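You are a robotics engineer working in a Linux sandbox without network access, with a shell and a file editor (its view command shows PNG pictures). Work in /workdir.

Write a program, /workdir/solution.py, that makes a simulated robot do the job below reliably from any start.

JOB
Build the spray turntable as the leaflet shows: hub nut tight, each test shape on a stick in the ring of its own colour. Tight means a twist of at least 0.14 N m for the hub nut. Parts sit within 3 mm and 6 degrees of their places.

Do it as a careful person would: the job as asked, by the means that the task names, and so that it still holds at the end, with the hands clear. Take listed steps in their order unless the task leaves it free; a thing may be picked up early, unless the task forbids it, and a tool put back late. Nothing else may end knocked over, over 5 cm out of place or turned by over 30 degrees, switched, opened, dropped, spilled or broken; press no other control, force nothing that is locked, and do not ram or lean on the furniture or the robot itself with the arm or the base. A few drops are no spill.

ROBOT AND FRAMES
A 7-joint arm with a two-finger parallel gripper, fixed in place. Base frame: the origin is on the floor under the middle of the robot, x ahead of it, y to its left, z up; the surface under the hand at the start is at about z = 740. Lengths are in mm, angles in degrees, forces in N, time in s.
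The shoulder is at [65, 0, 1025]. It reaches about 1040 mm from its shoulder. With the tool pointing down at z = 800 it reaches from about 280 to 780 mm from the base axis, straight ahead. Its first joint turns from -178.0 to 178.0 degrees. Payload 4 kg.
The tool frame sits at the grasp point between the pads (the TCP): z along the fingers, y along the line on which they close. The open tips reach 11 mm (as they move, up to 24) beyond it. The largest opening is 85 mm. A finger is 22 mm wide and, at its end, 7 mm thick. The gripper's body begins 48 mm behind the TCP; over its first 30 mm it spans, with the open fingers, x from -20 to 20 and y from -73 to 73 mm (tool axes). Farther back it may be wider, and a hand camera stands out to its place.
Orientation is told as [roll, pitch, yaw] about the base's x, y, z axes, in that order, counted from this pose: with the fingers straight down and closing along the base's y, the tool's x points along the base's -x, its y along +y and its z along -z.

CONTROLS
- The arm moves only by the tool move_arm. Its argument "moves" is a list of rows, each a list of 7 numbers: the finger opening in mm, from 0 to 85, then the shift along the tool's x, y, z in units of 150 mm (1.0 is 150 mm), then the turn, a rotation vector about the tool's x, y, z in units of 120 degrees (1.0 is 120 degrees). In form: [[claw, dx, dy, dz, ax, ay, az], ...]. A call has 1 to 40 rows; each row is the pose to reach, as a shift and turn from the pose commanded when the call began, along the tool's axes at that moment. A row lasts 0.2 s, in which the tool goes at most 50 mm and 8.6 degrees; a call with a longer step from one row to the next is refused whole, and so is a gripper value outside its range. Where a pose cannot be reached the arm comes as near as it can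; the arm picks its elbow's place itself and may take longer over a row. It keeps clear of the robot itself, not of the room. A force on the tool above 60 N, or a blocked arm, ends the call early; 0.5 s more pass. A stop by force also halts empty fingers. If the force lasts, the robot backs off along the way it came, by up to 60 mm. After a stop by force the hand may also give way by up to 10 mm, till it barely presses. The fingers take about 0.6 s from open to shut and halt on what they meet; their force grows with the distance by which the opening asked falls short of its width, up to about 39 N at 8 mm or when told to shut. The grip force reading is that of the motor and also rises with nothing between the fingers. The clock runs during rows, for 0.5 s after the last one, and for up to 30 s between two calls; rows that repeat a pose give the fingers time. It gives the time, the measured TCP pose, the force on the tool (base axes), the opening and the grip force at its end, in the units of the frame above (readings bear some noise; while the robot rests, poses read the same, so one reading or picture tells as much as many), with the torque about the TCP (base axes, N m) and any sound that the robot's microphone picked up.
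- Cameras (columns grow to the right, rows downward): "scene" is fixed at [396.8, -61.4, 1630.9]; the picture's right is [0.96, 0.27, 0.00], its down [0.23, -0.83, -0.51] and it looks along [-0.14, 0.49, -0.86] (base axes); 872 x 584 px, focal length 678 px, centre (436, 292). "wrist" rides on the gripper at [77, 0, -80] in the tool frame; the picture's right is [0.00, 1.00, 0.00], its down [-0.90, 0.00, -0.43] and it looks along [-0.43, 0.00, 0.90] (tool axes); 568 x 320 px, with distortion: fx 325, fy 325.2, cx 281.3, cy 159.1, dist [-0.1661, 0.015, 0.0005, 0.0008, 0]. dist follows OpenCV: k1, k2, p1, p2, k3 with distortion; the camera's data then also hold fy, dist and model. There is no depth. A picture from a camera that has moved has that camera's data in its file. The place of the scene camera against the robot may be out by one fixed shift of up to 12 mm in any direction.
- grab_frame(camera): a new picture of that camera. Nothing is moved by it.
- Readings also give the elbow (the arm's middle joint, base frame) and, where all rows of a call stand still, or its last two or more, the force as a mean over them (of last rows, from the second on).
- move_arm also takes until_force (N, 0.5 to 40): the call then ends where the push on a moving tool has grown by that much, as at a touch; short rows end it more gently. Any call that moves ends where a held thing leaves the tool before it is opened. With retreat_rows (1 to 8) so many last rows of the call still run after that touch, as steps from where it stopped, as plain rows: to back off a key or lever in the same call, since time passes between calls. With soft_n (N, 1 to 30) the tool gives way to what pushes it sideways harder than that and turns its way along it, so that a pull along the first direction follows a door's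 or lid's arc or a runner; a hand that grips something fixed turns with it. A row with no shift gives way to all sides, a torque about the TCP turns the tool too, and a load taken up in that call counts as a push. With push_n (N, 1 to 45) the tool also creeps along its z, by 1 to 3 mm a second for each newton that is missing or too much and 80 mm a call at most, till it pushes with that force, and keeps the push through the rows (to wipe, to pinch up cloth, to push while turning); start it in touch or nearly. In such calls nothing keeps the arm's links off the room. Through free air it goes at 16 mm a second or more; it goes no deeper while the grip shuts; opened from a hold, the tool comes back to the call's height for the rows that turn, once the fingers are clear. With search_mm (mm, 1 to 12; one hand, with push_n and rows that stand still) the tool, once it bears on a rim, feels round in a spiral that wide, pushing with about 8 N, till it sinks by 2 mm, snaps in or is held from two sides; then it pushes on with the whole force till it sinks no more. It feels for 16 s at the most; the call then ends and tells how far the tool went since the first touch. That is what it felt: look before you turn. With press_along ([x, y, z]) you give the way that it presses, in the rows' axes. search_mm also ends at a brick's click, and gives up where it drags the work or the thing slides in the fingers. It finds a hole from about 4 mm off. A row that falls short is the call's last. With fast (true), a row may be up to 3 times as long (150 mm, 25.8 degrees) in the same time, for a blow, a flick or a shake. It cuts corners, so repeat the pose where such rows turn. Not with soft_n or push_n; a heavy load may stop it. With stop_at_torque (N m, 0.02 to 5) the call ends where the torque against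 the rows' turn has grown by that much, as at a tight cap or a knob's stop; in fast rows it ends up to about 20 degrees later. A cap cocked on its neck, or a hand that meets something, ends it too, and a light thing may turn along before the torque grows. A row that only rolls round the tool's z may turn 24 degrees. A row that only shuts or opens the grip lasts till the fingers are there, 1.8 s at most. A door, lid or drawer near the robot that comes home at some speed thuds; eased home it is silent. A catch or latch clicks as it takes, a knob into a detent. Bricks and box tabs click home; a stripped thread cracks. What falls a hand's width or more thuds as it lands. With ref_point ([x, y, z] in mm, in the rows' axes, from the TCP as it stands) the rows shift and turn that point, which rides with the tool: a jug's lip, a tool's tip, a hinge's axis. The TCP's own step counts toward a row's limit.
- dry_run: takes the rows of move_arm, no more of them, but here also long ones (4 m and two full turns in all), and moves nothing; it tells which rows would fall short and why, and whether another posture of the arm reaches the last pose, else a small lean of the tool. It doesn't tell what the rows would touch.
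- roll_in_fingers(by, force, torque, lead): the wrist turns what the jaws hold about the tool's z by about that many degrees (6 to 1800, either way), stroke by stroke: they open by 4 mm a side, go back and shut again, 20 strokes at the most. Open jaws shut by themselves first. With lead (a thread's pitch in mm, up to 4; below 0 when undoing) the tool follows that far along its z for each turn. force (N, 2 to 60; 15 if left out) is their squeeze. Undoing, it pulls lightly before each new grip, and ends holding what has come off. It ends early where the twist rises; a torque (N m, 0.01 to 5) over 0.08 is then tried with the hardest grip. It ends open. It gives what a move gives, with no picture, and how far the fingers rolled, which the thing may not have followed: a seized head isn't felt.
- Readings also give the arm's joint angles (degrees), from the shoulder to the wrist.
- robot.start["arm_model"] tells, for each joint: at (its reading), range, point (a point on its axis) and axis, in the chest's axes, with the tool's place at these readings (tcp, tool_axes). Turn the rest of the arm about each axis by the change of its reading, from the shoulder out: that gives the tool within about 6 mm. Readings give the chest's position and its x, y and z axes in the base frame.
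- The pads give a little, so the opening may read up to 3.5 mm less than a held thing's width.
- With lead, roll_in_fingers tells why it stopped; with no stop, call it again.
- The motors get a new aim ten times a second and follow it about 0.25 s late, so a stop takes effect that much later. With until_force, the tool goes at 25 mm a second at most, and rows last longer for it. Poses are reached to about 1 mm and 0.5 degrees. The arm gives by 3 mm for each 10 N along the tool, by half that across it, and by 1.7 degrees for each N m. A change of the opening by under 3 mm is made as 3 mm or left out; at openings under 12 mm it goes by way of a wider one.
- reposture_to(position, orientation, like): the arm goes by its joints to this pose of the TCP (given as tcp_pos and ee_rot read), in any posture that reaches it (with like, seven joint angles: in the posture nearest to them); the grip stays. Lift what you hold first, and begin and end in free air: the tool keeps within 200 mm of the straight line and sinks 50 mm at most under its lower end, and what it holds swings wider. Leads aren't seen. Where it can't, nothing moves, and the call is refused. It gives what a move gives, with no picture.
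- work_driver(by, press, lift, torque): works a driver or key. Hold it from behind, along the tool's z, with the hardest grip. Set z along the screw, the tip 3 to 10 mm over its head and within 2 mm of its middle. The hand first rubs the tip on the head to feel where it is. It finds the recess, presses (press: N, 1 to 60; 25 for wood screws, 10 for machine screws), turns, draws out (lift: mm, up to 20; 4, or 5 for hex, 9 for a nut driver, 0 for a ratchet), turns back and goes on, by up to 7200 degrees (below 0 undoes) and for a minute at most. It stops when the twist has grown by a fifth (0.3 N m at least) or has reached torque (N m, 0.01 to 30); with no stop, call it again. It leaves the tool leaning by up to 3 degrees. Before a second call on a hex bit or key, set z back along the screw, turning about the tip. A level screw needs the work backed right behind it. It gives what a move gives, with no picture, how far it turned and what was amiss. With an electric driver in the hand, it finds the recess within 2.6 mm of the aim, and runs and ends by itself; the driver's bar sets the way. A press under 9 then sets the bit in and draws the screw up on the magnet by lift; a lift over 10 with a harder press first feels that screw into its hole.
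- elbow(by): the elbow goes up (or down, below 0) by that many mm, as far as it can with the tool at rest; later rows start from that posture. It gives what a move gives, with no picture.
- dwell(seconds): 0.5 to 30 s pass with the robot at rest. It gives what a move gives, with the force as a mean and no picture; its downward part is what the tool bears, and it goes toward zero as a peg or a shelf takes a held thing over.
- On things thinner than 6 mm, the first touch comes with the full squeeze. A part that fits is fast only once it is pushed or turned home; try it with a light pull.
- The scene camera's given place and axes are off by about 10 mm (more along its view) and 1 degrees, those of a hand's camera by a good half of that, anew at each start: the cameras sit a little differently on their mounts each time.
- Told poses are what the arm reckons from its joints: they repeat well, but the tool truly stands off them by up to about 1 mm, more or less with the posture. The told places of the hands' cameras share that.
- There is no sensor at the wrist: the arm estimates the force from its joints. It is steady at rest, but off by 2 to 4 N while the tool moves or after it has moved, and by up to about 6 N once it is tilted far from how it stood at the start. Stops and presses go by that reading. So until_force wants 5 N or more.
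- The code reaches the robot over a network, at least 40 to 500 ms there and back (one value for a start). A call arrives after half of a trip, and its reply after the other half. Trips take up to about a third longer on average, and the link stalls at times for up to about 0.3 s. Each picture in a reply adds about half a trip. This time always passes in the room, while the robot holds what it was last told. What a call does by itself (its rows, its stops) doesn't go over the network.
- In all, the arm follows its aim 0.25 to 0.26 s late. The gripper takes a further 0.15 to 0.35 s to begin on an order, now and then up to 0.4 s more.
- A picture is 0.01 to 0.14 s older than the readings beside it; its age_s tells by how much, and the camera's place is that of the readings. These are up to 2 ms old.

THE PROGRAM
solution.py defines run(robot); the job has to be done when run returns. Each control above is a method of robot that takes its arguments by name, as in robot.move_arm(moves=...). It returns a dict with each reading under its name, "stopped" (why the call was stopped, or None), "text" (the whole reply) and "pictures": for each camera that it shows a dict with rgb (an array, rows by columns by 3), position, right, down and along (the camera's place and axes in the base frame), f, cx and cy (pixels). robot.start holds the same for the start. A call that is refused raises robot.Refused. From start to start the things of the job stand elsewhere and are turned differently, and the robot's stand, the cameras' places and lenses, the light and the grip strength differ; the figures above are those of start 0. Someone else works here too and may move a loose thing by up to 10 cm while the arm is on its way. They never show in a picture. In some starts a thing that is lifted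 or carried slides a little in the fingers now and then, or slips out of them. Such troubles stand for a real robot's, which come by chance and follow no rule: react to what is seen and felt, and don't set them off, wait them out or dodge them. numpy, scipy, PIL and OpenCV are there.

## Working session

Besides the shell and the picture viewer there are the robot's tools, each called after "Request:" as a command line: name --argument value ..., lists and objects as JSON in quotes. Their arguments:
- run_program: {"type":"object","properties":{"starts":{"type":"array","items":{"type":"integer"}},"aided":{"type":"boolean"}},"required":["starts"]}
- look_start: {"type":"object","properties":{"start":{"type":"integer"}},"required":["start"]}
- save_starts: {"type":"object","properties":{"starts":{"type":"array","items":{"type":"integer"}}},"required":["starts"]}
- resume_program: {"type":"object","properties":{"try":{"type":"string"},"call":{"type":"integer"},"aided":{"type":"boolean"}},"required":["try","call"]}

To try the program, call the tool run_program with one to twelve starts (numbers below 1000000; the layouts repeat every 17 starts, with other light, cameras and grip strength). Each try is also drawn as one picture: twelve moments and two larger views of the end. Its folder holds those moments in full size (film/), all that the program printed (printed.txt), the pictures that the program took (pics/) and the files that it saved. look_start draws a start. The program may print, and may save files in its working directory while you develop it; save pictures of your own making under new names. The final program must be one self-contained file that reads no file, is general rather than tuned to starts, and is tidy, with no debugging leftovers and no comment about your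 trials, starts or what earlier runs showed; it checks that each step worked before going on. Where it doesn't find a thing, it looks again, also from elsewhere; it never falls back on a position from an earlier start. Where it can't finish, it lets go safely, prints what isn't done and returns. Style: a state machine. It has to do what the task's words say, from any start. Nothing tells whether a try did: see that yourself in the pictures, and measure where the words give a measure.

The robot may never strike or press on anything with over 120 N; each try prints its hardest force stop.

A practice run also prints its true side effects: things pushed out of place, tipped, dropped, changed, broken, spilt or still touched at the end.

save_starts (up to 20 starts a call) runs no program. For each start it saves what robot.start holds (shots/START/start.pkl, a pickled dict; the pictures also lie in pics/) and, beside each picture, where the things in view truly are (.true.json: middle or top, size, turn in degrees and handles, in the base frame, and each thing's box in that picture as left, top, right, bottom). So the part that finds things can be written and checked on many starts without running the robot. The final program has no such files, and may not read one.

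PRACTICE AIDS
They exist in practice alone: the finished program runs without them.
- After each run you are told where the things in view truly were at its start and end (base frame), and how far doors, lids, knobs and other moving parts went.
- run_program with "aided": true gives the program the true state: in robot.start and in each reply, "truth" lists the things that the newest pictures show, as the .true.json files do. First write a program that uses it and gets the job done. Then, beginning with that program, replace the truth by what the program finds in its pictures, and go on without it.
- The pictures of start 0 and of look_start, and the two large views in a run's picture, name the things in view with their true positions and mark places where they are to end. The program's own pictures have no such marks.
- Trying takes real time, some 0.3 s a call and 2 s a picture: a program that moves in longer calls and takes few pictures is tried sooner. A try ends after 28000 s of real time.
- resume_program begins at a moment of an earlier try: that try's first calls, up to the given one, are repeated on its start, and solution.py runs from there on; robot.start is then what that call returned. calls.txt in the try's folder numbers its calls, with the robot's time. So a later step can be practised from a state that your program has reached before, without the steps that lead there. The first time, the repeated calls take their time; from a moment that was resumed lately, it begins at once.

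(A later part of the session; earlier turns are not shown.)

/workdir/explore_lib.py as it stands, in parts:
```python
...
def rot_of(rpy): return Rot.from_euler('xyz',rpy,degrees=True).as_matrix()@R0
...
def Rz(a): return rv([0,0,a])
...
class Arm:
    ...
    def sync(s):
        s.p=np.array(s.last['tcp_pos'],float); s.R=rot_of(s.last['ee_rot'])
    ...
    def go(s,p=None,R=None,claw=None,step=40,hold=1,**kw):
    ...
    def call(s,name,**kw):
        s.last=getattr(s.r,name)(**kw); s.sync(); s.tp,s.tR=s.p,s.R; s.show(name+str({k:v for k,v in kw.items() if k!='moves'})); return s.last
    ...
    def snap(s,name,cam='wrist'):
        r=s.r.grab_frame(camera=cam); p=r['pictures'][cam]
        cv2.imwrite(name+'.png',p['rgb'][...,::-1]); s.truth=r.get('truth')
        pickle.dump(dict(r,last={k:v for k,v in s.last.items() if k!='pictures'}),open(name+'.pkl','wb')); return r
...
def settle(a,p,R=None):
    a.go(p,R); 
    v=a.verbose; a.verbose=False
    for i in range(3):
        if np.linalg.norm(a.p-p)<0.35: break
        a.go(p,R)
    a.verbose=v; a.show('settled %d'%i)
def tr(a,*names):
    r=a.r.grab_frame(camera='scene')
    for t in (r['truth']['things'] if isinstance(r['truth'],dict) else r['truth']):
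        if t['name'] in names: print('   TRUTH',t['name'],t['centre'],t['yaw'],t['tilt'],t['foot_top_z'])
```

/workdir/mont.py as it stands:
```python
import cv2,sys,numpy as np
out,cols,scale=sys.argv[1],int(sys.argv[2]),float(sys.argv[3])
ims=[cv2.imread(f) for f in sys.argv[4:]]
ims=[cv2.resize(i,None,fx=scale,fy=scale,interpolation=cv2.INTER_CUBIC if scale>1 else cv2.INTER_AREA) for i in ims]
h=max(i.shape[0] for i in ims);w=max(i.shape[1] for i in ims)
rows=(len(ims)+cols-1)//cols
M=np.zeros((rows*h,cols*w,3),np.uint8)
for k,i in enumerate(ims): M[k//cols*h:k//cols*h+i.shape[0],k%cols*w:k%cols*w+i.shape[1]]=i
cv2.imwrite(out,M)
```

```bash
cd /workdir; cat > pr.sh <<'E'
#!/bin/bash
# compact view of a printed.txt
sed -E 's/\| joint angles: \[[^]]*\]//; s/\| mean force: \[[^]]*\]//; s/wrist_force/F/; s/tcp_pos/p/; s/grasp_force/g/; s/; the commanded pose now.*//; s/  +/ /g' "$1" | grep -v '^settled' | cut -c1-${2:-260}
E
chmod +x pr.sh; ./pr.sh runs/007_start9/printed.txt | head -42; cd runs/007_start9; python3 ../../mont.py ../../v/a.png 3 1 b[0-5].png p[1-5].png fing0.png
```

```text
go [190. 480. 900.] [ 0. 0. -120.] -> t: 3.8 | p: [189.8, 480.1, 899.6] | ee_rot: [-0.1, 0.1, -120.0] | F: [2.5, -0.5, -0.6] | torque: [0.15, 0.12, -0.13] | width: 85.1 | g: 0.1 
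go [190. 480. 790.] [ 0. 0. -120.] -> t: 5.9 | p: [189.9, 480.0, 790.4] | ee_rot: [-0.1, -0.2, -120.0] | F: [-0.3, -0.5, -2.3] | torque: [0.16, -0.23, -0.13] | width: 85.1 | g: 0.0 
go [190. 480. 740.] [ 0. 0. -120.] {'until_force': 6} -> t: 7.9 | p: [189.8, 480.1, 767.3] | ee_rot: [0.0, -0.1, -120.0] | F: [0.7, 1.4, 0.5] | torque: [-0.12, -0.05, -0.11] | width: 85.1 | g: 0.1 | stopped in row 2: the force on the tool changed by as much as
go [190. 480. 790.] [ 0. 0. -120.] -> t: 8.9 | p: [190.0, 479.4, 790.0] | ee_rot: [-0.1, -0.1, -120.0] | F: [0.0, 0.6, -0.7] | torque: [-0.14, -0.15, -0.05] | width: 85.1 | g: 0.1 
go [190. 480. 790.] [ 0. 0. -120.] -> t: 10.7 | p: [190.4, 480.3, 790.1] | ee_rot: [0.4, -0.1, -120.0] | F: [0.7, -0.2, 0.4] | torque: [0.1, -0.07, -0.07] | width: 68.5 | g: 0.0 
go [190. 480. 740.] [ 0. 0. -120.] {'until_force': 6} -> t: 12.5 | p: [189.8, 480.1, 772.4] | ee_rot: [0.5, 0.5, -120.0] | F: [-1.5, -0.4, -0.9] | torque: [0.18, -0.3, -0.04] | width: 68.0 | g: 0.1 | stopped in row 2: the force on the tool changed by as much a
go [190. 480. 790.] [ 0. 0. -120.] -> t: 13.5 | p: [190.9, 480.0, 789.8] | ee_rot: [-0.2, -0.1, -120.1] | F: [-1.9, -0.2, 0.4] | torque: [0.13, -0.53, -0.06] | width: 68.0 | g: 0.0 
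go [190. 480. 790.] [ 0. 0. -120.] -> t: 15.2 | p: [190.0, 480.2, 789.7] | ee_rot: [-0.2, -0.1, -120.1] | F: [-0.4, -1.1, -0.8] | torque: [0.27, -0.31, -0.1] | width: 42.4 | g: 0.0 
go [190. 480. 740.] [ 0. 0. -120.] {'until_force': 6} -> t: 17.1 | p: [189.7, 480.4, 768.0] | ee_rot: [-0.1, -0.1, -120.1] | F: [-1.2, 0.0, 1.7] | torque: [-0.04, -0.37, -0.1] | width: 42.4 | g: 0.3 | stopped in row 2: the force on the tool changed by as much 
go [190. 480. 790.] [ 0. 0. -120.] -> t: 18.1 | p: [190.3, 479.3, 790.1] | ee_rot: [-0.2, -0.1, -119.6] | F: [-0.1, -0.1, 0.6] | torque: [0.14, -0.14, -0.1] | width: 41.9 | g: 0.0 
go [190. 480. 790.] [ 0. 0. -120.] -> t: 19.9 | p: [189.6, 480.8, 790.1] | ee_rot: [0.3, -0.1, -120.1] | F: [1.6, 1.8, 0.3] | torque: [-0.14, -0.01, -0.05] | width: 12.0 | g: 0.1 
go [190. 480. 740.] [ 0. 0. -120.] {'until_force': 6} -> t: 21.7 | p: [190.0, 479.9, 770.1] | ee_rot: [0.3, -0.1, -120.1] | F: [1.2, -1.7, 0.8] | torque: [0.29, -0.06, -0.06] | width: 12.0 | g: 0.0 | stopped in row 2: the force on the tool changed by as much a
go [190. 480. 790.] [ 0. 0. -120.] -> t: 22.7 | p: [189.5, 480.4, 790.1] | ee_rot: [-0.3, 0.4, -120.1] | F: [0.3, -0.6, -1.9] | torque: [0.12, -0.01, -0.1] | width: 12.0 | g: 0.1 
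go [190. 480. 790.] [ 0. 0. -120.] -> t: 24.4 | p: [190.6, 480.0, 789.8] | ee_rot: [-0.2, -0.1, -120.1] | F: [-0.9, 0.2, -1.9] | torque: [0.04, -0.36, -0.03] | width: 0.0 | g: 33.0 
go [190. 480. 740.] [ 0. 0. -120.] {'until_force': 6} -> t: 26.4 | p: [190.3, 479.3, 769.7] | ee_rot: [-0.2, -0.2, -120.1] | F: [1.0, -1.0, 0.8] | torque: [0.09, 0.02, -0.05] | width: 0.0 | g: 33.2 | stopped in row 2: the force on the tool changed by as much a
go [190. 480. 790.] [ 0. 0. -120.] -> t: 27.3 | p: [189.6, 480.2, 790.7] | ee_rot: [0.3, 0.0, -119.6] | F: [1.4, 0.3, 0.3] | torque: [0.02, 0.11, -0.1] | width: 0.0 | g: 32.8 
go [255. 366. 850.] [ 0. 0. -120.] -> t: 28.9 | p: [254.4, 365.8, 849.2] | ee_rot: [0.0, 0.3, -120.0] | F: [-0.1, 0.8, 0.0] | torque: [-0.11, -0.17, -0.09] | width: 60.5 | g: 0.1 
go [255. 366. 780.] [ 0. 0. -120.] -> t: 30.0 | p: [254.9, 366.0, 779.8] | ee_rot: [0.1, -0.1, -120.0] | F: [0.4, 0.7, -2.2] | torque: [0.01, -0.11, -0.01] | width: 60.5 | g: 0.0 
go [255. 366. 770.1] [ 0. 0. -120.] -> t: 31.1 | p: [254.9, 366.3, 770.0] | ee_rot: [0.1, -0.2, -120.0] | F: [0.0, -1.7, -0.3] | torque: [0.33, -0.23, -0.11] | width: 60.0 | g: 0.0 
go [255. 366. 770.1] [ 0. 0. -120.] -> t: 32.7 | p: [255.9, 365.9, 770.1] | ee_rot: [0.1, -0.1, -120.0] | F: [-1.3, -0.5, 0.0] | torque: [0.17, -0.33, -0.19] | width: 41.6 | g: 43.7 
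go [255. 366. 870.] [ 0. 0. -120.] -> t: 34.2 | p: [254.4, 365.4, 871.1] | ee_rot: [-0.5, 0.2, -120.0] | F: [1.3, -0.4, -2.3] | torque: [0.1, 0.07, -0.01] | width: 41.6 | g: 43.7 
go [288.5 500.6 870. ] [ 0. 0. -120.] -> t: 35.8 | p: [289.3, 500.6, 868.7] | ee_rot: [0.0, 0.0, -120.0] | F: [0.6, -1.2, -1.0] | torque: [0.29, -0.05, -0.15] | width: 41.6 | g: 44.0 
go [288.5 500.6 854. ] [ 0. 0. -120.] -> t: 36.8 | p: [289.2, 500.7, 854.3] | ee_rot: [0.0, 0.0, -120.0] | F: [0.9, 0.2, -2.7] | torque: [-0.07, -0.07, -0.06] | width: 41.6 | g: 43.8 
 TRUTH thrust bearing [289.0, 501.0, 835.0] 149.0 0 [829.0, 841.0]
go [288.5 500.6 770. ] [ 0. 0. -120.] {'until_force': 8} -> t: 43.5 | p: [288.8, 500.2, 787.5] | ee_rot: [0.1, 0.0, -120.0] | F: [0.0, 0.9, -1.2] | torque: [-0.12, -0.18, -0.09] | width: 41.6 | g: 43.8 | stopped in row 3: the force on the tool changed by as mu
 TRUTH thrust bearing [288.0, 500.0, 770.0] 149.0 1 [763.0, 776.0]
go [288.8 500.2 787.5] [ 0. 0. -120.] -> t: 45.1 | p: [288.8, 500.2, 787.5] | ee_rot: [0.1, 0.0, -120.0] | F: [-0.3, 0.8, -1.8] | torque: [-0.1, -0.23, -0.14] | width: 59.5 | g: 0.1 
go [288.5 500.6 900. ] [ 0. 0. -120.] -> t: 46.5 | p: [288.5, 499.9, 900.2] | ee_rot: [0.0, 0.1, -120.0] | F: [0.0, 0.7, -0.1] | torque: [-0.07, -0.1, -0.04] | width: 59.5 | g: 0.0 
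 TRUTH thrust bearing [289.0, 501.0, 768.0] 149.0 5 [760.0, 776.0]
 TRUTH turntable foot [289.0, 501.0, 786.0] -45.0 0 [746.0, 826.0]
go [144. 712. 850.] [ 0. 0. -120.] -> t: 49.2 | p: [144.3, 712.7, 849.5] | ee_rot: [0.1, 0.0, -120.0] | F: [1.2, -1.0, -0.6] | torque: [0.25, -0.08, -0.13] | width: 59.5 | g: 0.0 
go [144. 712. 784.8] [ 0. 0. -120.] -> t: 50.4 | p: [143.7, 711.8, 785.2] | ee_rot: [0.1, 0.0, -120.0] | F: [1.5, -0.6, -0.5] | torque: [0.13, -0.02, -0.11] | width: 59.5 | g: 0.1 
go [144. 712. 784.8] [ 0. 0. -120.] -> t: 55.8 | p: [144.0, 711.5, 784.4] | ee_rot: [0.1, 0.0, -120.0] | F: [0.3, 1.1, -0.8] | torque: [-0.09, -0.12, -0.07] | width: 39.2 | g: 44.1 
go [144. 712. 850.] [ 0. 0. -120.] -> t: 57.8 | p: [144.1, 712.3, 850.5] | ee_rot: [-0.1, -0.1, -120.0] | F: [1.7, -0.1, -4.5] | torque: [0.14, 0.0, -0.14] | width: 39.2 | g: 44.0 
go [170. 660. 890.] [ 0. 0. -120.] -> t: 59.1 | p: [169.9, 659.4, 890.2] | ee_rot: [0.0, -0.1, -120.1] | F: [0.8, 0.5, -4.3] | torque: [-0.06, -0.05, 0.0] | width: 39.2 | g: 44.0 
 TRUTH platter [170.0, 660.0, 870.0] 138.0 0 [852.0, 888.0]
go [288.5 500.6 890. ] [ 0. 0. -120.] -> t: 61.2 | p: [288.3, 500.9, 889.5] | ee_rot: [-0.1, -0.1, -120.1] | F: [-0.3, 0.6, -4.5] | torque: [0.03, -0.15, -0.16] | width: 39.2 | g: 44.0 
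go [288.5 500.6 869. ] [ 0. 0. -120.] -> t: 62.2 | p: [288.7, 500.6, 869.2] | ee_rot: [-0.1, -0.1, -120.1] | F: [1.8, 1.3, -3.1] | torque: [-0.02, 0.06, -0.12] | width: 39.2 | g: 44.5 
 TRUTH platter [288.0, 501.0, 849.0] 138.0 0 [831.0, 867.0]
go [288.5 500.6 790. ] [ 0. 0. -120.] {'until_force': 10} -> t: 65.7 | p: [288.5, 500.4, 813.6] | ee_rot: [0.4, 0.3, -120.1] | F: [-1.0, -1.5, -2.5] | torque: [0.31, -0.37, -0.22] | width: 39.2 | g: 43.9 | stopped in row 2: the force on the tool changed by as 
 TRUTH platter [288.0, 501.0, 793.0] 138.0 1 [774.0, 813.0]
go [288.5 500.4 813.6] [ 0. 0. -120.] -> t: 67.3 | p: [288.8, 501.2, 813.0] | ee_rot: [-0.1, 0.0, -119.7] | F: [-0.1, -2.0, 0.0] | torque: [0.27, -0.31, -0.08] | width: 60.8 | g: 0.0 
```

View /workdir/v/a.png

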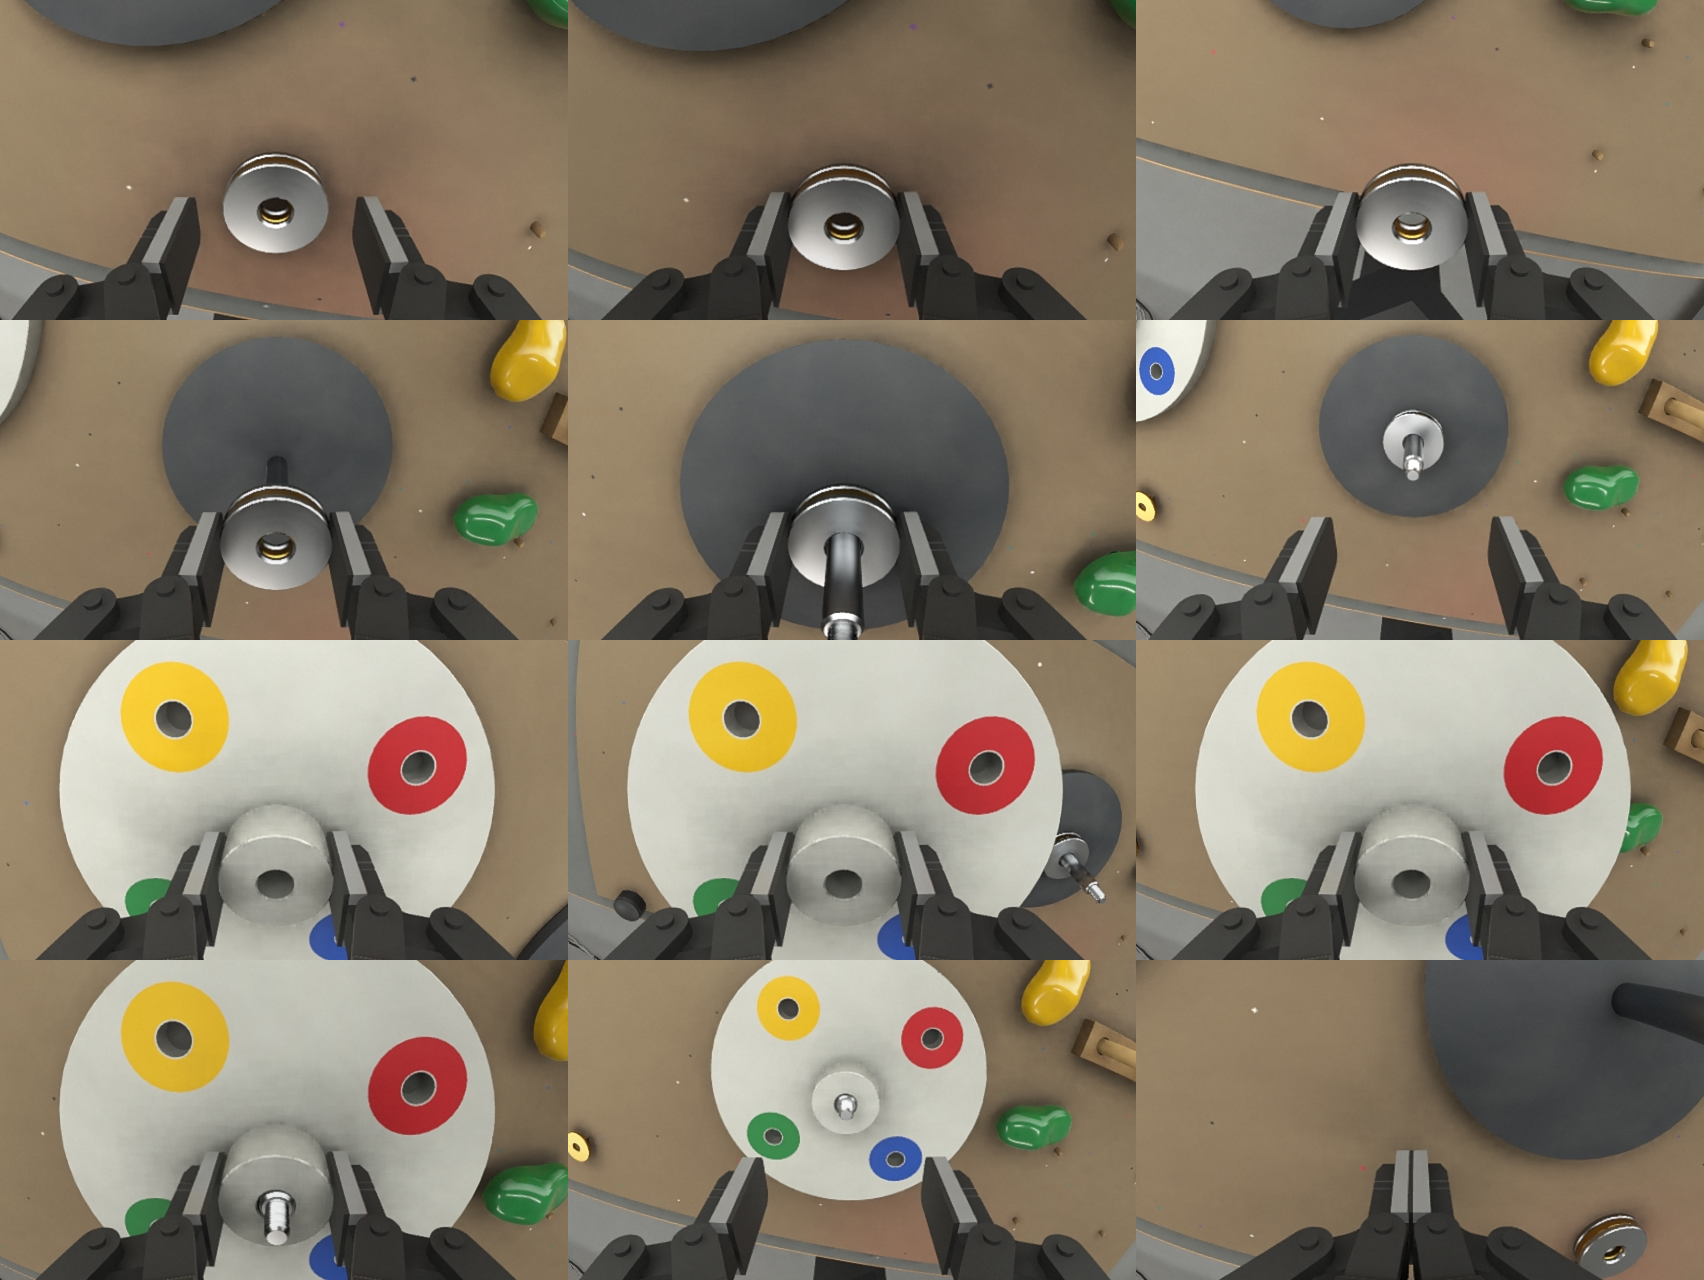

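```bash
cd /workdir; cat explore_lib.py > solution.py; cat >> solution.py <<'E'
def run(robot):
    robot.start=robot.move_arm(moves=[[60,0,0,0,0,0,0]])
    a=Arm(robot); a.claw=60
    R=rot_of([0,0,-120])
    F=np.array([288.5,500.6,0])
    W=np.array([32,576,0.])
    a.go(W+[0,0,850],R,claw=50); settle(a,W+[0,0,790]); a.snap('w0'); settle(a,W+[0,0,753+23.2]); a.go(claw=20,hold=4); a.snap('w1')
    a.go(W+[0,0,870]); a.snap('w2'); a.go(F+[0,0,870]); settle(a,F+[0,0,830+24]); a.snap('w3'); tr(a,'washer')
    a.go(F+[0,0,820],until_force=6); a.snap('w4'); tr(a,'washer','platter')
    a.go(a.p+[0,0,1],claw=45,hold=3); a.go(F+[0,0,880]); a.snap('w5'); tr(a,'washer','platter')
    N=np.array([-100,640,0.])
    a.go(N+[0,0,870],claw=50); settle(a,N+[0,0,800]); a.snap('n0'); settle(a,N+[0,0,750+23.2]); a.go(claw=20,hold=4); a.snap('n1')
    a.go(N+[0,0,880]); a.go(F+[0,0,880]); settle(a,F+[0,0,830+28]); a.snap('n2'); tr(a,'hub nut')
    a.go(F+[0,0,830],until_force=6); a.snap('n3'); tr(a,'hub nut','platter')
    for i in range(3):
        a.call('roll_in_fingers',by=1800,lead=1.25,torque=0.25,force=20); a.snap(f'n{4+i}'); tr(a,'hub nut','platter','washer','turntable foot')
        if 'twist' in a.last['text']: break
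    print({k:v for k,v in a.last.items() if k not in('truth','pictures')})
    a.go(F+[0,0,900],claw=50); a.snap('n9')
E
```

```text
(no output)
```

Request:
resume_program --try "007_start9" --call 65 --aided true

```text
start 9: the program ran to its end; ended at 296 s after 60 calls; force stops 0; side effects: none; picture: runs/008_start9/film.png
truly, at the start (base frame, mm): thrust bearing middle [255.0, 366.0, 752.0], turned 149.0 degrees; platter middle [144.0, 712.0, 764.0], turned 138.0 degrees; washer middle [32.0, 576.0, 755.0], turned -45.0 degrees; holding stick middle [478.0, 425.0, 785.0], turned -45.0 degrees; test shape middle [634.0, 364.0, 763.0], turned -52.0 degrees; holding stick middle [517.0, 386.0, 785.0], turned -45.0 degrees; test shape middle [453.0, 489.0, 763.0], turned 29.0 degrees; holding stick middle [555.0, 347.0, 785.0], turned -45.0 degrees; test shape middle [402.0, 389.0, 763.0], turned -28.0 degrees; holding stick middle [594.0, 308.0, 785.0], turned -45.0 degrees; test shape middle [580.0, 110.0, 754.0], turned -169.0 degrees; hub nut middle [-100.0, 640.0, 754.0], turned 158.0 degrees; ink middle [695.0, 207.0, 777.0], turned -45.0 degrees; thinner middle [748.0, 161.0, 777.0], turned -45.0 degrees
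truly, at the end (base frame, mm): platter middle [289.0, 501.0, 793.0], turned 138.0 degrees; washer middle [289.0, 501.0, 814.0], turned -153.0 degrees; test shape middle [453.0, 489.0, 763.0], turned 29.0 degrees; holding stick middle [555.0, 347.0, 785.0], turned -45.0 degrees; test shape middle [402.0, 389.0, 763.0], turned -28.0 degrees; test shape middle [580.0, 110.0, 754.0], turned -169.0 degrees; hub nut middle [289.0, 501.0, 824.0], turned 162.0 degrees; turntable foot middle [289.0, 501.0, 786.0], turned -45.0 degrees; turntable board middle [281.0, 494.0, 750.0], turned -45.0 degrees; turntable leaflet middle [575.0, 677.0, 873.0], turned -47.0 degrees
rot: [-0.2, -0.2, 49.7] | wrist_force: [0.9, -0.5, -1.3] | mean force: [0.64, -0.38, -1.45] | torque: [0.21, -0.09, -0.02] | width: 46.4 | grasp_force: 0.0 | joint angles: [84.8, 46.7, 35.4, 81.6, -28.7, 60.7, -174.1] | fingers rolled: 720.0 | strokes: 5
   TRUTH platter [289.0, 501.0, 793.0] 138.0 2 [771.0, 815.0]
   TRUTH washer [288.0, 501.0, 814.0] -54.0 4 [811.0, 817.0]
   TRUTH hub nut [289.0, 501.0, 826.0] -23.0 0 [818.0, 835.0]
   TRUTH turntable foot [289.0, 501.0, 786.0] -45.0 0 [746.0, 826.0]
roll_in_fingers{'by': 1800, 'lead': 1.25, 'torque': 0.25, 'force': 20} -> t: 294.9 | tcp_pos: [289.1, 500.6, 844.1] | ee_rot: [0.5, -0.4, 108.2] | wrist_force: [0.7, -0.8, -0.5] | mean force: [0.55, -0.73, -0.43] | torque: [0.29, -0.03, -0.08] | width: 45.1 | grasp_force: 0.0 | joint angles: [76.1, 44.4, 19.9, 81.0, -17.2, 57.7, -123.9] | fingers rolled: 502.0 | strokes: 5 | stopped: the twist at the wrist rose to the torque asked for
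   TRUTH platter [289.0, 501.0, 793.0] 138.0 2 [771.0, 815.0]
   TRUTH washer [289.0, 501.0, 814.0] -153.0 1 [812.0, 816.0]
   TRUTH hub nut [289.0, 501.0, 824.0] 162.0 0 [816.0, 833.0]
   TRUTH turntable foot [289.0, 501.0, 786.0] -45.0 0 [746.0, 826.0]
{'stopped': 'the twist at the wrist rose to the torque asked for', 'text': 't: 294.9\ntcp_pos: [289.1, 500.6, 844.1]\nee_rot: [0.5, -0.4, 108.2]\nwrist_force: [0.7, -0.8, -0.5]\nmean force: [0.55, -0.73, -0.43]\ntorque: [0.29, -0.03, -0.08]\nwidth: 45.1\ngrasp_force: 0.0\njoint angles: [76.1, 44.4, 19.9, 81.0, -17.2, 57.7, -123.9]\nelbow: [137.1, 285.9, 1323.9]\nchest position: [-0.1, -0.2, 1024.8]\nchest axes: [[1.0, 0.0, 0.0], [0.0, 1.0, 0.0], [0.0, 0.0, 1.0]]\nfingers rolled: 502.0\nstrokes: 5\nstopped: the twist at the wrist rose to the torque asked for', 't': 294.9, 'tcp_pos': [289.1, 500.6, 844.1], 'ee_rot': [0.5, -0.4, 108.2], 'wrist_force': [0.7, -0.8, -0.5], 'mean force': [0.55, -0.73, -0.43], 'torque': [0.29, -0.03, -0.08], 'width': 45.1, 'grasp_force': 0.0, 'joint angles': [76.1, 44.4, 19.9, 81.0, -17.2, 57.7, -123.9], 'elbow': [137.1, 285.9, 1323.9], 'chest position': [-0.1, -0.2, 1024.8], 'chest axes': [[1.0, 0.0, 0.0], [0.0, 1.0, 0.0], [0.0, 0.0, 1.0]], 'fingers rolled': 502.0, 'strokes': 5}
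go [288.5 500.6 900. ] [  0.5  -0.4 108.2]  -> t: 296.2 | tcp_pos: [288.6, 500.8, 900.6] | ee_rot: [0.5, -0.4, 108.2] | wrist_force: [1.5, 1.2, -3.2] | torque: [-0.11, 0.06, -0.15] | width: 50.4 | grasp_force: 0.2 | joint angles: [76.6, 40.4, 21.0, 77.1, -15.6, 65.3, -125.4]
```

```bash
cd /workdir; ./pr.sh runs/008_start9/printed.txt 330| grep -v "^{" | sed -n 3,40p; cd runs/008_start9; python3 ../../mont.py ../../v/a.png 4 0.75 w[0-5].png n[0-9].png
```

```text
go [ 32. 576. 776.2] [ 0. 0. -120.] -> t: 77.1 | p: [32.6, 576.0, 776.3] | ee_rot: [-0.1, -0.1, -120.1] | F: [1.3, -1.8, -0.2] | torque: [0.38, -0.1, -0.12] | width: 50.9 | g: 0.0 
go [ 32. 576. 776.2] [ 0. 0. -120.] -> t: 81.5 | p: [31.5, 577.2, 777.1] | ee_rot: [0.4, 0.0, -120.1] | F: [1.0, 0.6, 0.1] | torque: [0.03, -0.02, -0.08] | width: 30.7 | g: 43.0 
go [ 32. 576. 870.] [ 0. 0. -120.] -> t: 83.0 | p: [31.8, 575.2, 870.0] | ee_rot: [0.1, 0.2, -120.1] | F: [-0.8, 0.3, -2.1] | torque: [0.13, -0.34, -0.1] | width: 30.7 | g: 42.4 
go [288.5 500.6 870. ] [ 0. 0. -120.] -> t: 85.3 | p: [289.8, 500.6, 867.5] | ee_rot: [-0.2, 0.1, -119.9] | F: [0.3, 0.2, 0.3] | torque: [-0.01, -0.12, -0.08] | width: 30.7 | g: 42.8 
go [288.5 500.6 854. ] [ 0. 0. -120.] -> t: 86.3 | p: [288.0, 501.2, 855.1] | ee_rot: [-0.2, -0.4, -119.9] | F: [0.4, -0.7, -0.9] | torque: [0.21, -0.15, -0.07] | width: 30.7 | g: 43.2 
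 TRUTH washer [288.0, 501.0, 833.0] -46.0 1 [831.0, 835.0]
go [288.5 500.6 820. ] [ 0. 0. -120.] {'until_force': 6} -> t: 91.1 | p: [287.9, 500.7, 835.8] | ee_rot: [0.3, 0.1, -120.4] | F: [2.1, 0.9, -1.5] | torque: [-0.2, 0.06, -0.04] | width: 29.6 | g: 39.7 | stopped in row 1: the force on the tool changed by as much as was asked
 TRUTH platter [289.0, 501.0, 793.0] 138.0 2 [771.0, 815.0]
 TRUTH washer [288.0, 501.0, 814.0] -54.0 4 [811.0, 817.0]
go [287.9 500.7 836.8] [ 0. 0. -120.] -> t: 92.7 | p: [288.3, 500.7, 836.5] | ee_rot: [-0.1, -0.4, -119.9] | F: [-0.6, 0.1, 0.8] | torque: [0.02, -0.32, -0.11] | width: 44.8 | g: 0.1 
go [288.5 500.6 880. ] [ 0. 0. -120.] -> t: 93.9 | p: [288.1, 500.2, 880.2] | ee_rot: [-0.2, 0.0, -119.9] | F: [1.7, 1.4, -1.0] | torque: [-0.15, 0.03, -0.17] | width: 44.8 | g: 0.0 
 TRUTH platter [289.0, 501.0, 793.0] 138.0 2 [771.0, 815.0]
 TRUTH washer [288.0, 501.0, 814.0] -54.0 4 [811.0, 817.0]
go [-100. 640. 870.] [ 0. 0. -120.] -> t: 97.0 | p: [-99.6, 640.4, 868.9] | ee_rot: [0.1, 0.0, -120.0] | F: [0.6, -0.2, -1.1] | torque: [0.14, -0.09, 0.0] | width: 49.6 | g: 0.0 
go [-100. 640. 800.] [ 0. 0. -120.] -> t: 98.2 | p: [-99.8, 640.7, 799.6] | ee_rot: [0.1, 0.1, -120.0] | F: [-0.5, -0.7, -1.0] | torque: [0.22, -0.16, -0.09] | width: 49.6 | g: 0.0 
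go [-100. 640. 773.2] [ 0. 0. -120.] -> t: 102.3 | p: [-101.0, 640.0, 773.0] | ee_rot: [0.1, 0.1, -120.0] | F: [-1.6, -0.2, 0.3] | torque: [0.15, -0.36, -0.14] | width: 49.6 | g: 0.1 
go [-100. 640. 773.2] [ 0. 0. -120.] -> t: 106.8 | p: [-100.7, 639.7, 773.3] | ee_rot: [-0.4, 0.0, -120.0] | F: [1.2, -0.5, 0.2] | torque: [0.01, -0.03, 0.01] | width: 31.7 | g: 44.2 
go [-100. 640. 880.] [ 0. 0. -120.] -> t: 108.2 | p: [-99.9, 640.1, 880.5] | ee_rot: [0.1, 0.1, -120.0] | F: [1.7, -0.7, -0.1] | torque: [0.1, 0.13, 0.04] | width: 31.7 | g: 44.1 
go [288.5 500.6 880. ] [ 0. 0. -120.] -> t: 111.3 | p: [288.4, 499.9, 880.1] | ee_rot: [0.1, 0.1, -120.0] | F: [1.2, 0.4, -1.7] | torque: [-0.05, -0.13, 0.03] | width: 31.7 | g: 43.9 
go [288.5 500.6 858. ] [ 0. 0. -120.] -> t: 112.3 | p: [288.6, 500.5, 858.3] | ee_rot: [0.1, 0.1, -120.0] | F: [-0.2, -0.8, -1.4] | torque: [0.11, -0.1, -0.17] | width: 31.7 | g: 43.5 
 TRUTH hub nut [289.0, 501.0, 840.0] 158.0 0 [831.0, 849.0]
go [288.5 500.6 830. ] [ 0. 0. -120.] {'until_force': 6} -> t: 113.8 | p: [288.6, 500.2, 850.2] | ee_rot: [0.0, 0.0, -120.1] | F: [0.9, 0.3, -0.3] | torque: [0.05, 0.01, -0.14] | width: 31.7 | g: 44.1 | stopped in row 1: the force on the tool changed by as much as was asked
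 TRUTH platter [289.0, 501.0, 793.0] 138.0 2 [771.0, 815.0]
 TRUTH hub nut [289.0, 501.0, 832.0] 160.0 0 [823.0, 840.0]
roll_in_fingers{'by': 1800, 'lead': 1.25, 'torque': 0.25, 'force': 20} -> t: 179.3 | p: [289.1, 500.5, 846.6] | ee_rot: [-0.1, 0.1, 49.7] | F: [-1.4, 0.5, -0.7] | torque: [0.05, -0.36, -0.28] | width: 46.7 | g: 0.1 | fingers rolled: 910.0 | strokes: 6
 TRUTH platter [289.0, 501.0, 793.0] 138.0 2 [771.0, 815.0]
 TRUTH washer [288.0, 501.0, 814.0] -54.0 4 [811.0, 817.0]
 TRUTH hub nut [288.0, 501.0, 829.0] -26.0 0 [820.0, 837.0]
 TRUTH turntable foot [288.0, 501.0, 786.0] -45.0 0 [746.0, 826.0]
roll_in_fingers{'by': 1800, 'lead': 1.25, 'torque': 0.25, 'force': 20} -> t: 239.7 | p: [289.0, 500.5, 845.1] | ee_rot: [-0.2, -0.2, 49.7] | F: [0.9, -0.5, -1.3] | torque: [0.21, -0.09, -0.02] | width: 46.4 | g: 0.0 | fingers rolled: 720.0 | strokes: 5
 TRUTH platter [289.0, 501.0, 793.0] 138.0 2 [771.0, 815.0]
 TRUTH washer [288.0, 501.0, 814.0] -54.0 4 [811.0, 817.0]
 TRUTH hub nut [289.0, 501.0, 826.0] -23.0 0 [818.0, 835.0]
 TRUTH turntable foot [289.0, 501.0, 786.0] -45.0 0 [746.0, 826.0]
roll_in_fingers{'by': 1800, 'lead': 1.25, 'torque': 0.25, 'force': 20} -> t: 294.9 | p: [289.1, 500.6, 844.1] | ee_rot: [0.5, -0.4, 108.2] | F: [0.7, -0.8, -0.5] | torque: [0.29, -0.03, -0.08] | width: 45.1 | g: 0.0 | fingers rolled: 502.0 | strokes: 5 | stopped: the twist at the wrist rose to the torque asked for
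 TRUTH platter [289.0, 501.0, 793.0] 138.0 2 [771.0, 815.0]
 TRUTH washer [289.0, 501.0, 814.0] -153.0 1 [812.0, 816.0]
 TRUTH hub nut [289.0, 501.0, 824.0] 162.0 0 [816.0, 833.0]
```

View /workdir/v/a.png

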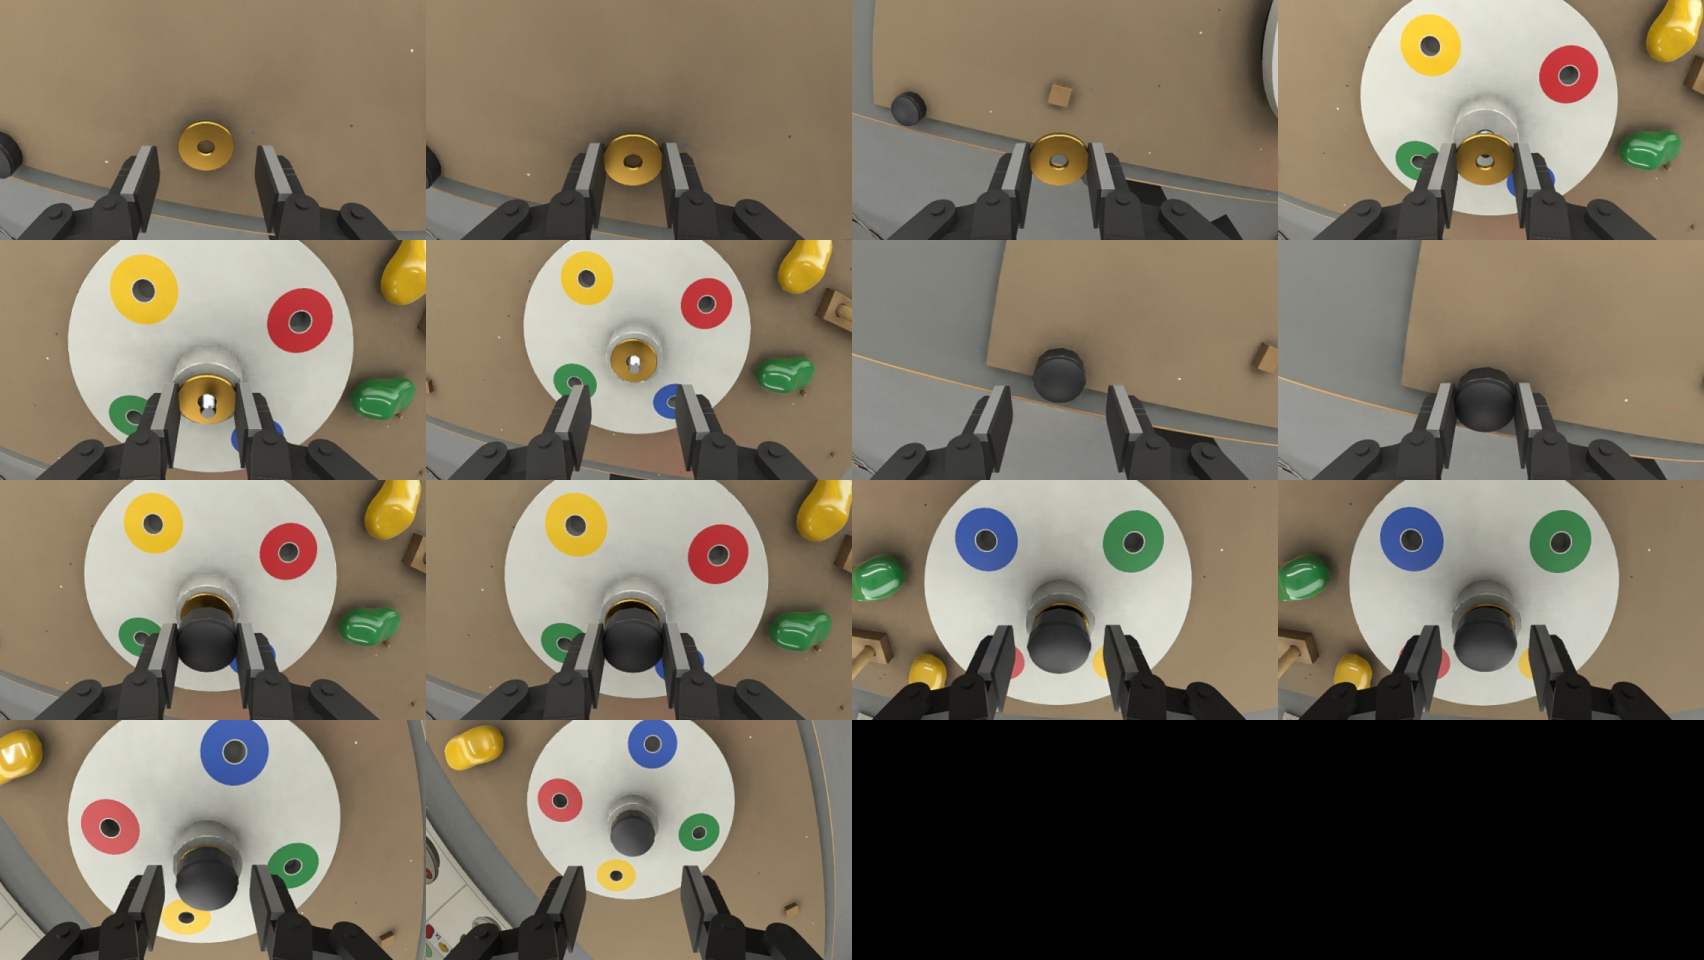

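```bash
cd /workdir; cat explore_lib.py > solution.py; cat >> solution.py <<'E'
def run(robot):
    robot.start=robot.move_arm(moves=[[50,0,0,0,0,0,0]])
    a=Arm(robot); a.claw=50
    R=rot_of([0,0,-120])
    F=np.array([288.5,500.6,0])
    a.go(F+[0,0,920],R)
    def raw(tag,rows,**kw):
        p=a.p; R=a.R; r=robot.move_arm(moves=rows,**kw); a.last=r; a.sync(); print(tag,R.T@(a.p-p),r['tcp_pos'],r['ee_rot'],r['wrist_force'],r['torque'])
    for i in range(4): raw('zero',[[50,0,0,0,0,0,0]]*2)
    for d in (.3,.3,.3,.3,-.3,-.3,-.3,-.3,1,1,-1,-1,3,-3,3,-3): raw('x%.1f'%d,[[50,d/150,0,0,0,0,0]]*2)
    for d in (10,10,10,-10,-10,-10,10,-10): raw('z%.1f'%d,[[50,0,0,d/150,0,0,0]]*2)
    for d in (10,-10,10,-10): raw('zuf%.1f'%d,[[50,0,0,d/150,0,0,0]]*2,until_force=8)
    for i in range(2): r=robot.dwell(seconds=1); print(r['tcp_pos'],r['ee_rot'])
    S=np.array([477.6,424.6,0])
    Rs=rot_of([0,0,-135])
    a.go(S+[0,0,900],Rs,claw=30); a.go(S+[0,0,850]); a.snap('s0'); settle(a,S+[0,0,808]); a.go(claw=0,hold=4); a.snap('s1')
    a.go(S+[0,0,900]); a.snap('s2')
    H=F+Rz(183)@[62,0,0]
    a.go(H+[0,0,920],rot_of([0,0,3])@np.eye(3) if 0 else rot_of([0,0,-177])); settle(a,H+[0,0,795+62]); a.snap('s3'); tr(a,'holding stick','platter')
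    a.go(H+[0,0,830],until_force=8); a.snap('s4'); tr(a,'holding stick','platter')
    a.call('move_arm',moves=[[0,0,0,0,0,0,0]]*8,push_n=10,search_mm=3); a.snap('s5'); tr(a,'holding stick','platter')
    a.call('move_arm',moves=[[0,0,0,0,0,0,0]]*8,push_n=30); tr(a,'holding stick','platter')
    a.go(a.p,claw=30,hold=3); a.go(H+[0,0,920]); a.snap('s6'); tr(a,'holding stick','platter')
E
```

```text
(no output)
```

Request:
resume_program --try "008_start9" --call 125 --aided true

```text
start 9: the program ran to its end; ended at 376 s after 63 calls; force stops 0; side effects: none; picture: runs/009_start9/film.png
truly, at the start (base frame, mm): thrust bearing middle [255.0, 366.0, 752.0], turned 149.0 degrees; platter middle [144.0, 712.0, 764.0], turned 138.0 degrees; washer middle [32.0, 576.0, 755.0], turned -45.0 degrees; holding stick middle [478.0, 425.0, 785.0], turned -45.0 degrees; test shape middle [634.0, 364.0, 763.0], turned -52.0 degrees; holding stick middle [517.0, 386.0, 785.0], turned -45.0 degrees; test shape middle [453.0, 489.0, 763.0], turned 29.0 degrees; holding stick middle [555.0, 347.0, 785.0], turned -45.0 degrees; test shape middle [402.0, 389.0, 763.0], turned -28.0 degrees; holding stick middle [594.0, 308.0, 785.0], turned -45.0 degrees; test shape middle [580.0, 110.0, 754.0], turned -169.0 degrees; hub nut middle [-100.0, 640.0, 754.0], turned 158.0 degrees; ink middle [695.0, 207.0, 777.0], turned -45.0 degrees; thinner middle [748.0, 161.0, 777.0], turned -45.0 degrees
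truly, at the end (base frame, mm): platter middle [289.0, 501.0, 793.0], turned 137.0 degrees; holding stick middle [226.0, 499.0, 815.0], turned -89.0 degrees; test shape middle [453.0, 489.0, 763.0], turned 29.0 degrees; test shape middle [402.0, 389.0, 763.0], turned -28.0 degrees; test shape middle [580.0, 110.0, 754.0], turned -169.0 degrees; hub nut middle [289.0, 501.0, 824.0], turned 162.0 degrees; turntable foot middle [289.0, 501.0, 786.0], turned -45.0 degrees; turntable board middle [282.0, 494.0, 750.0], turned -45.0 degrees; turntable leaflet middle [575.0, 677.0, 873.0], turned -47.0 degrees
 0.2, -176.8] | wrist_force: [1.2, -0.2, -0.5] | torque: [0.21, 0.06, 0.02] | width: 12.0 | grasp_force: 43.6 | joint angles: [72.2, 39.6, 1.2, 85.9, -0.8, 54.6, -67.6]
   TRUTH platter [289.0, 501.0, 793.0] 138.0 2 [771.0, 815.0]
   TRUTH holding stick [226.0, 497.0, 835.0] -87.0 0 [795.0, 874.0]
go [226.6 497.4 830. ] [   0.    0. -177.] {'until_force': 8} -> t: 352.0 | tcp_pos: [226.9, 498.4, 837.7] | ee_rot: [0.0, 0.2, -177.3] | wrist_force: [0.4, 0.1, 1.4] | torque: [0.19, -0.09, 0.04] | width: 12.0 | grasp_force: 43.8 | joint angles: [72.2, 41.3, 1.3, 86.8, -0.9, 51.9, -68.0] | stopped in row 2: the force on the tool changed by as much as was asked; the commanded pose now lies on the row's line, as far along as the tool got
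   TRUTH platter [289.0, 501.0, 793.0] 137.0 2 [770.0, 815.0]
   TRUTH holding stick [227.0, 498.0, 815.0] -87.0 0 [776.0, 855.0]
move_arm{'push_n': 10, 'search_mm': 3} -> t: 369.5 | tcp_pos: [227.9, 497.2, 837.1] | ee_rot: [-0.6, -0.3, -178.1] | wrist_force: [-4.8, 2.7, 7.6] | mean force: [-0.48, -0.43, 7.18] | torque: [0.34, -0.06, 0.07] | width: 12.0 | grasp_force: 43.5 | joint angles: [71.5, 41.0, 1.1, 87.5, -1.6, 51.1, -67.8] | the tool went since the first touch: [1.0, -1.4, -0.4]
   TRUTH platter [289.0, 501.0, 793.0] 138.0 2 [770.0, 816.0]
   TRUTH holding stick [227.0, 497.0, 815.0] -88.0 1 [775.0, 855.0]
move_arm{'push_n': 30} -> t: 371.9 | tcp_pos: [229.6, 498.0, 831.2] | ee_rot: [-0.8, 0.2, -177.3] | wrist_force: [-3.6, -2.0, 29.0] | mean force: [-5.21, -2.68, 24.5] | torque: [-0.01, 0.2, -0.16] | width: 12.0 | grasp_force: 44.0 | joint angles: [71.7, 41.6, 1.1, 87.7, -1.1, 50.0, -67.3]
   TRUTH platter [289.0, 501.0, 793.0] 137.0 3 [769.0, 816.0]
   TRUTH holding stick [228.0, 499.0, 815.0] -88.0 1 [775.0, 854.0]
go [229.6 498.  831.2] [  -0.8    0.2 -177.3]  -> t: 374.7 | tcp_pos: [229.8, 498.0, 832.0] | ee_rot: [-0.8, 0.2, -177.3] | wrist_force: [0.5, -0.3, 0.0] | mean force: [0.41, -0.28, 0.13] | torque: [0.15, -0.03, 0.08] | width: 30.4 | grasp_force: 0.0 | joint angles: [71.7, 41.4, 1.2, 87.9, -1.2, 50.0, -67.3]
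go [226.6 497.4 920. ] [  -0.8    0.2 -177.3]  -> t: 376.0 | tcp_pos: [229.5, 494.7, 902.5] | ee_rot: [-0.1, 0.3, -177.3] | wrist_force: [0.0, 1.4, -0.6] | torque: [-0.01, -0.09, -0.07] | width: 30.4 | grasp_force: 0.1 | joint angles: [71.9, 36.0, 1.5, 83.2, -0.8, 60.6, -67.7]
   TRUTH platter [289.0, 501.0, 793.0] 137.0 2 [770.0, 816.0]
   TRUTH holding stick [226.0, 499.0, 815.0] -89.0 2 [775.0, 855.0]
```

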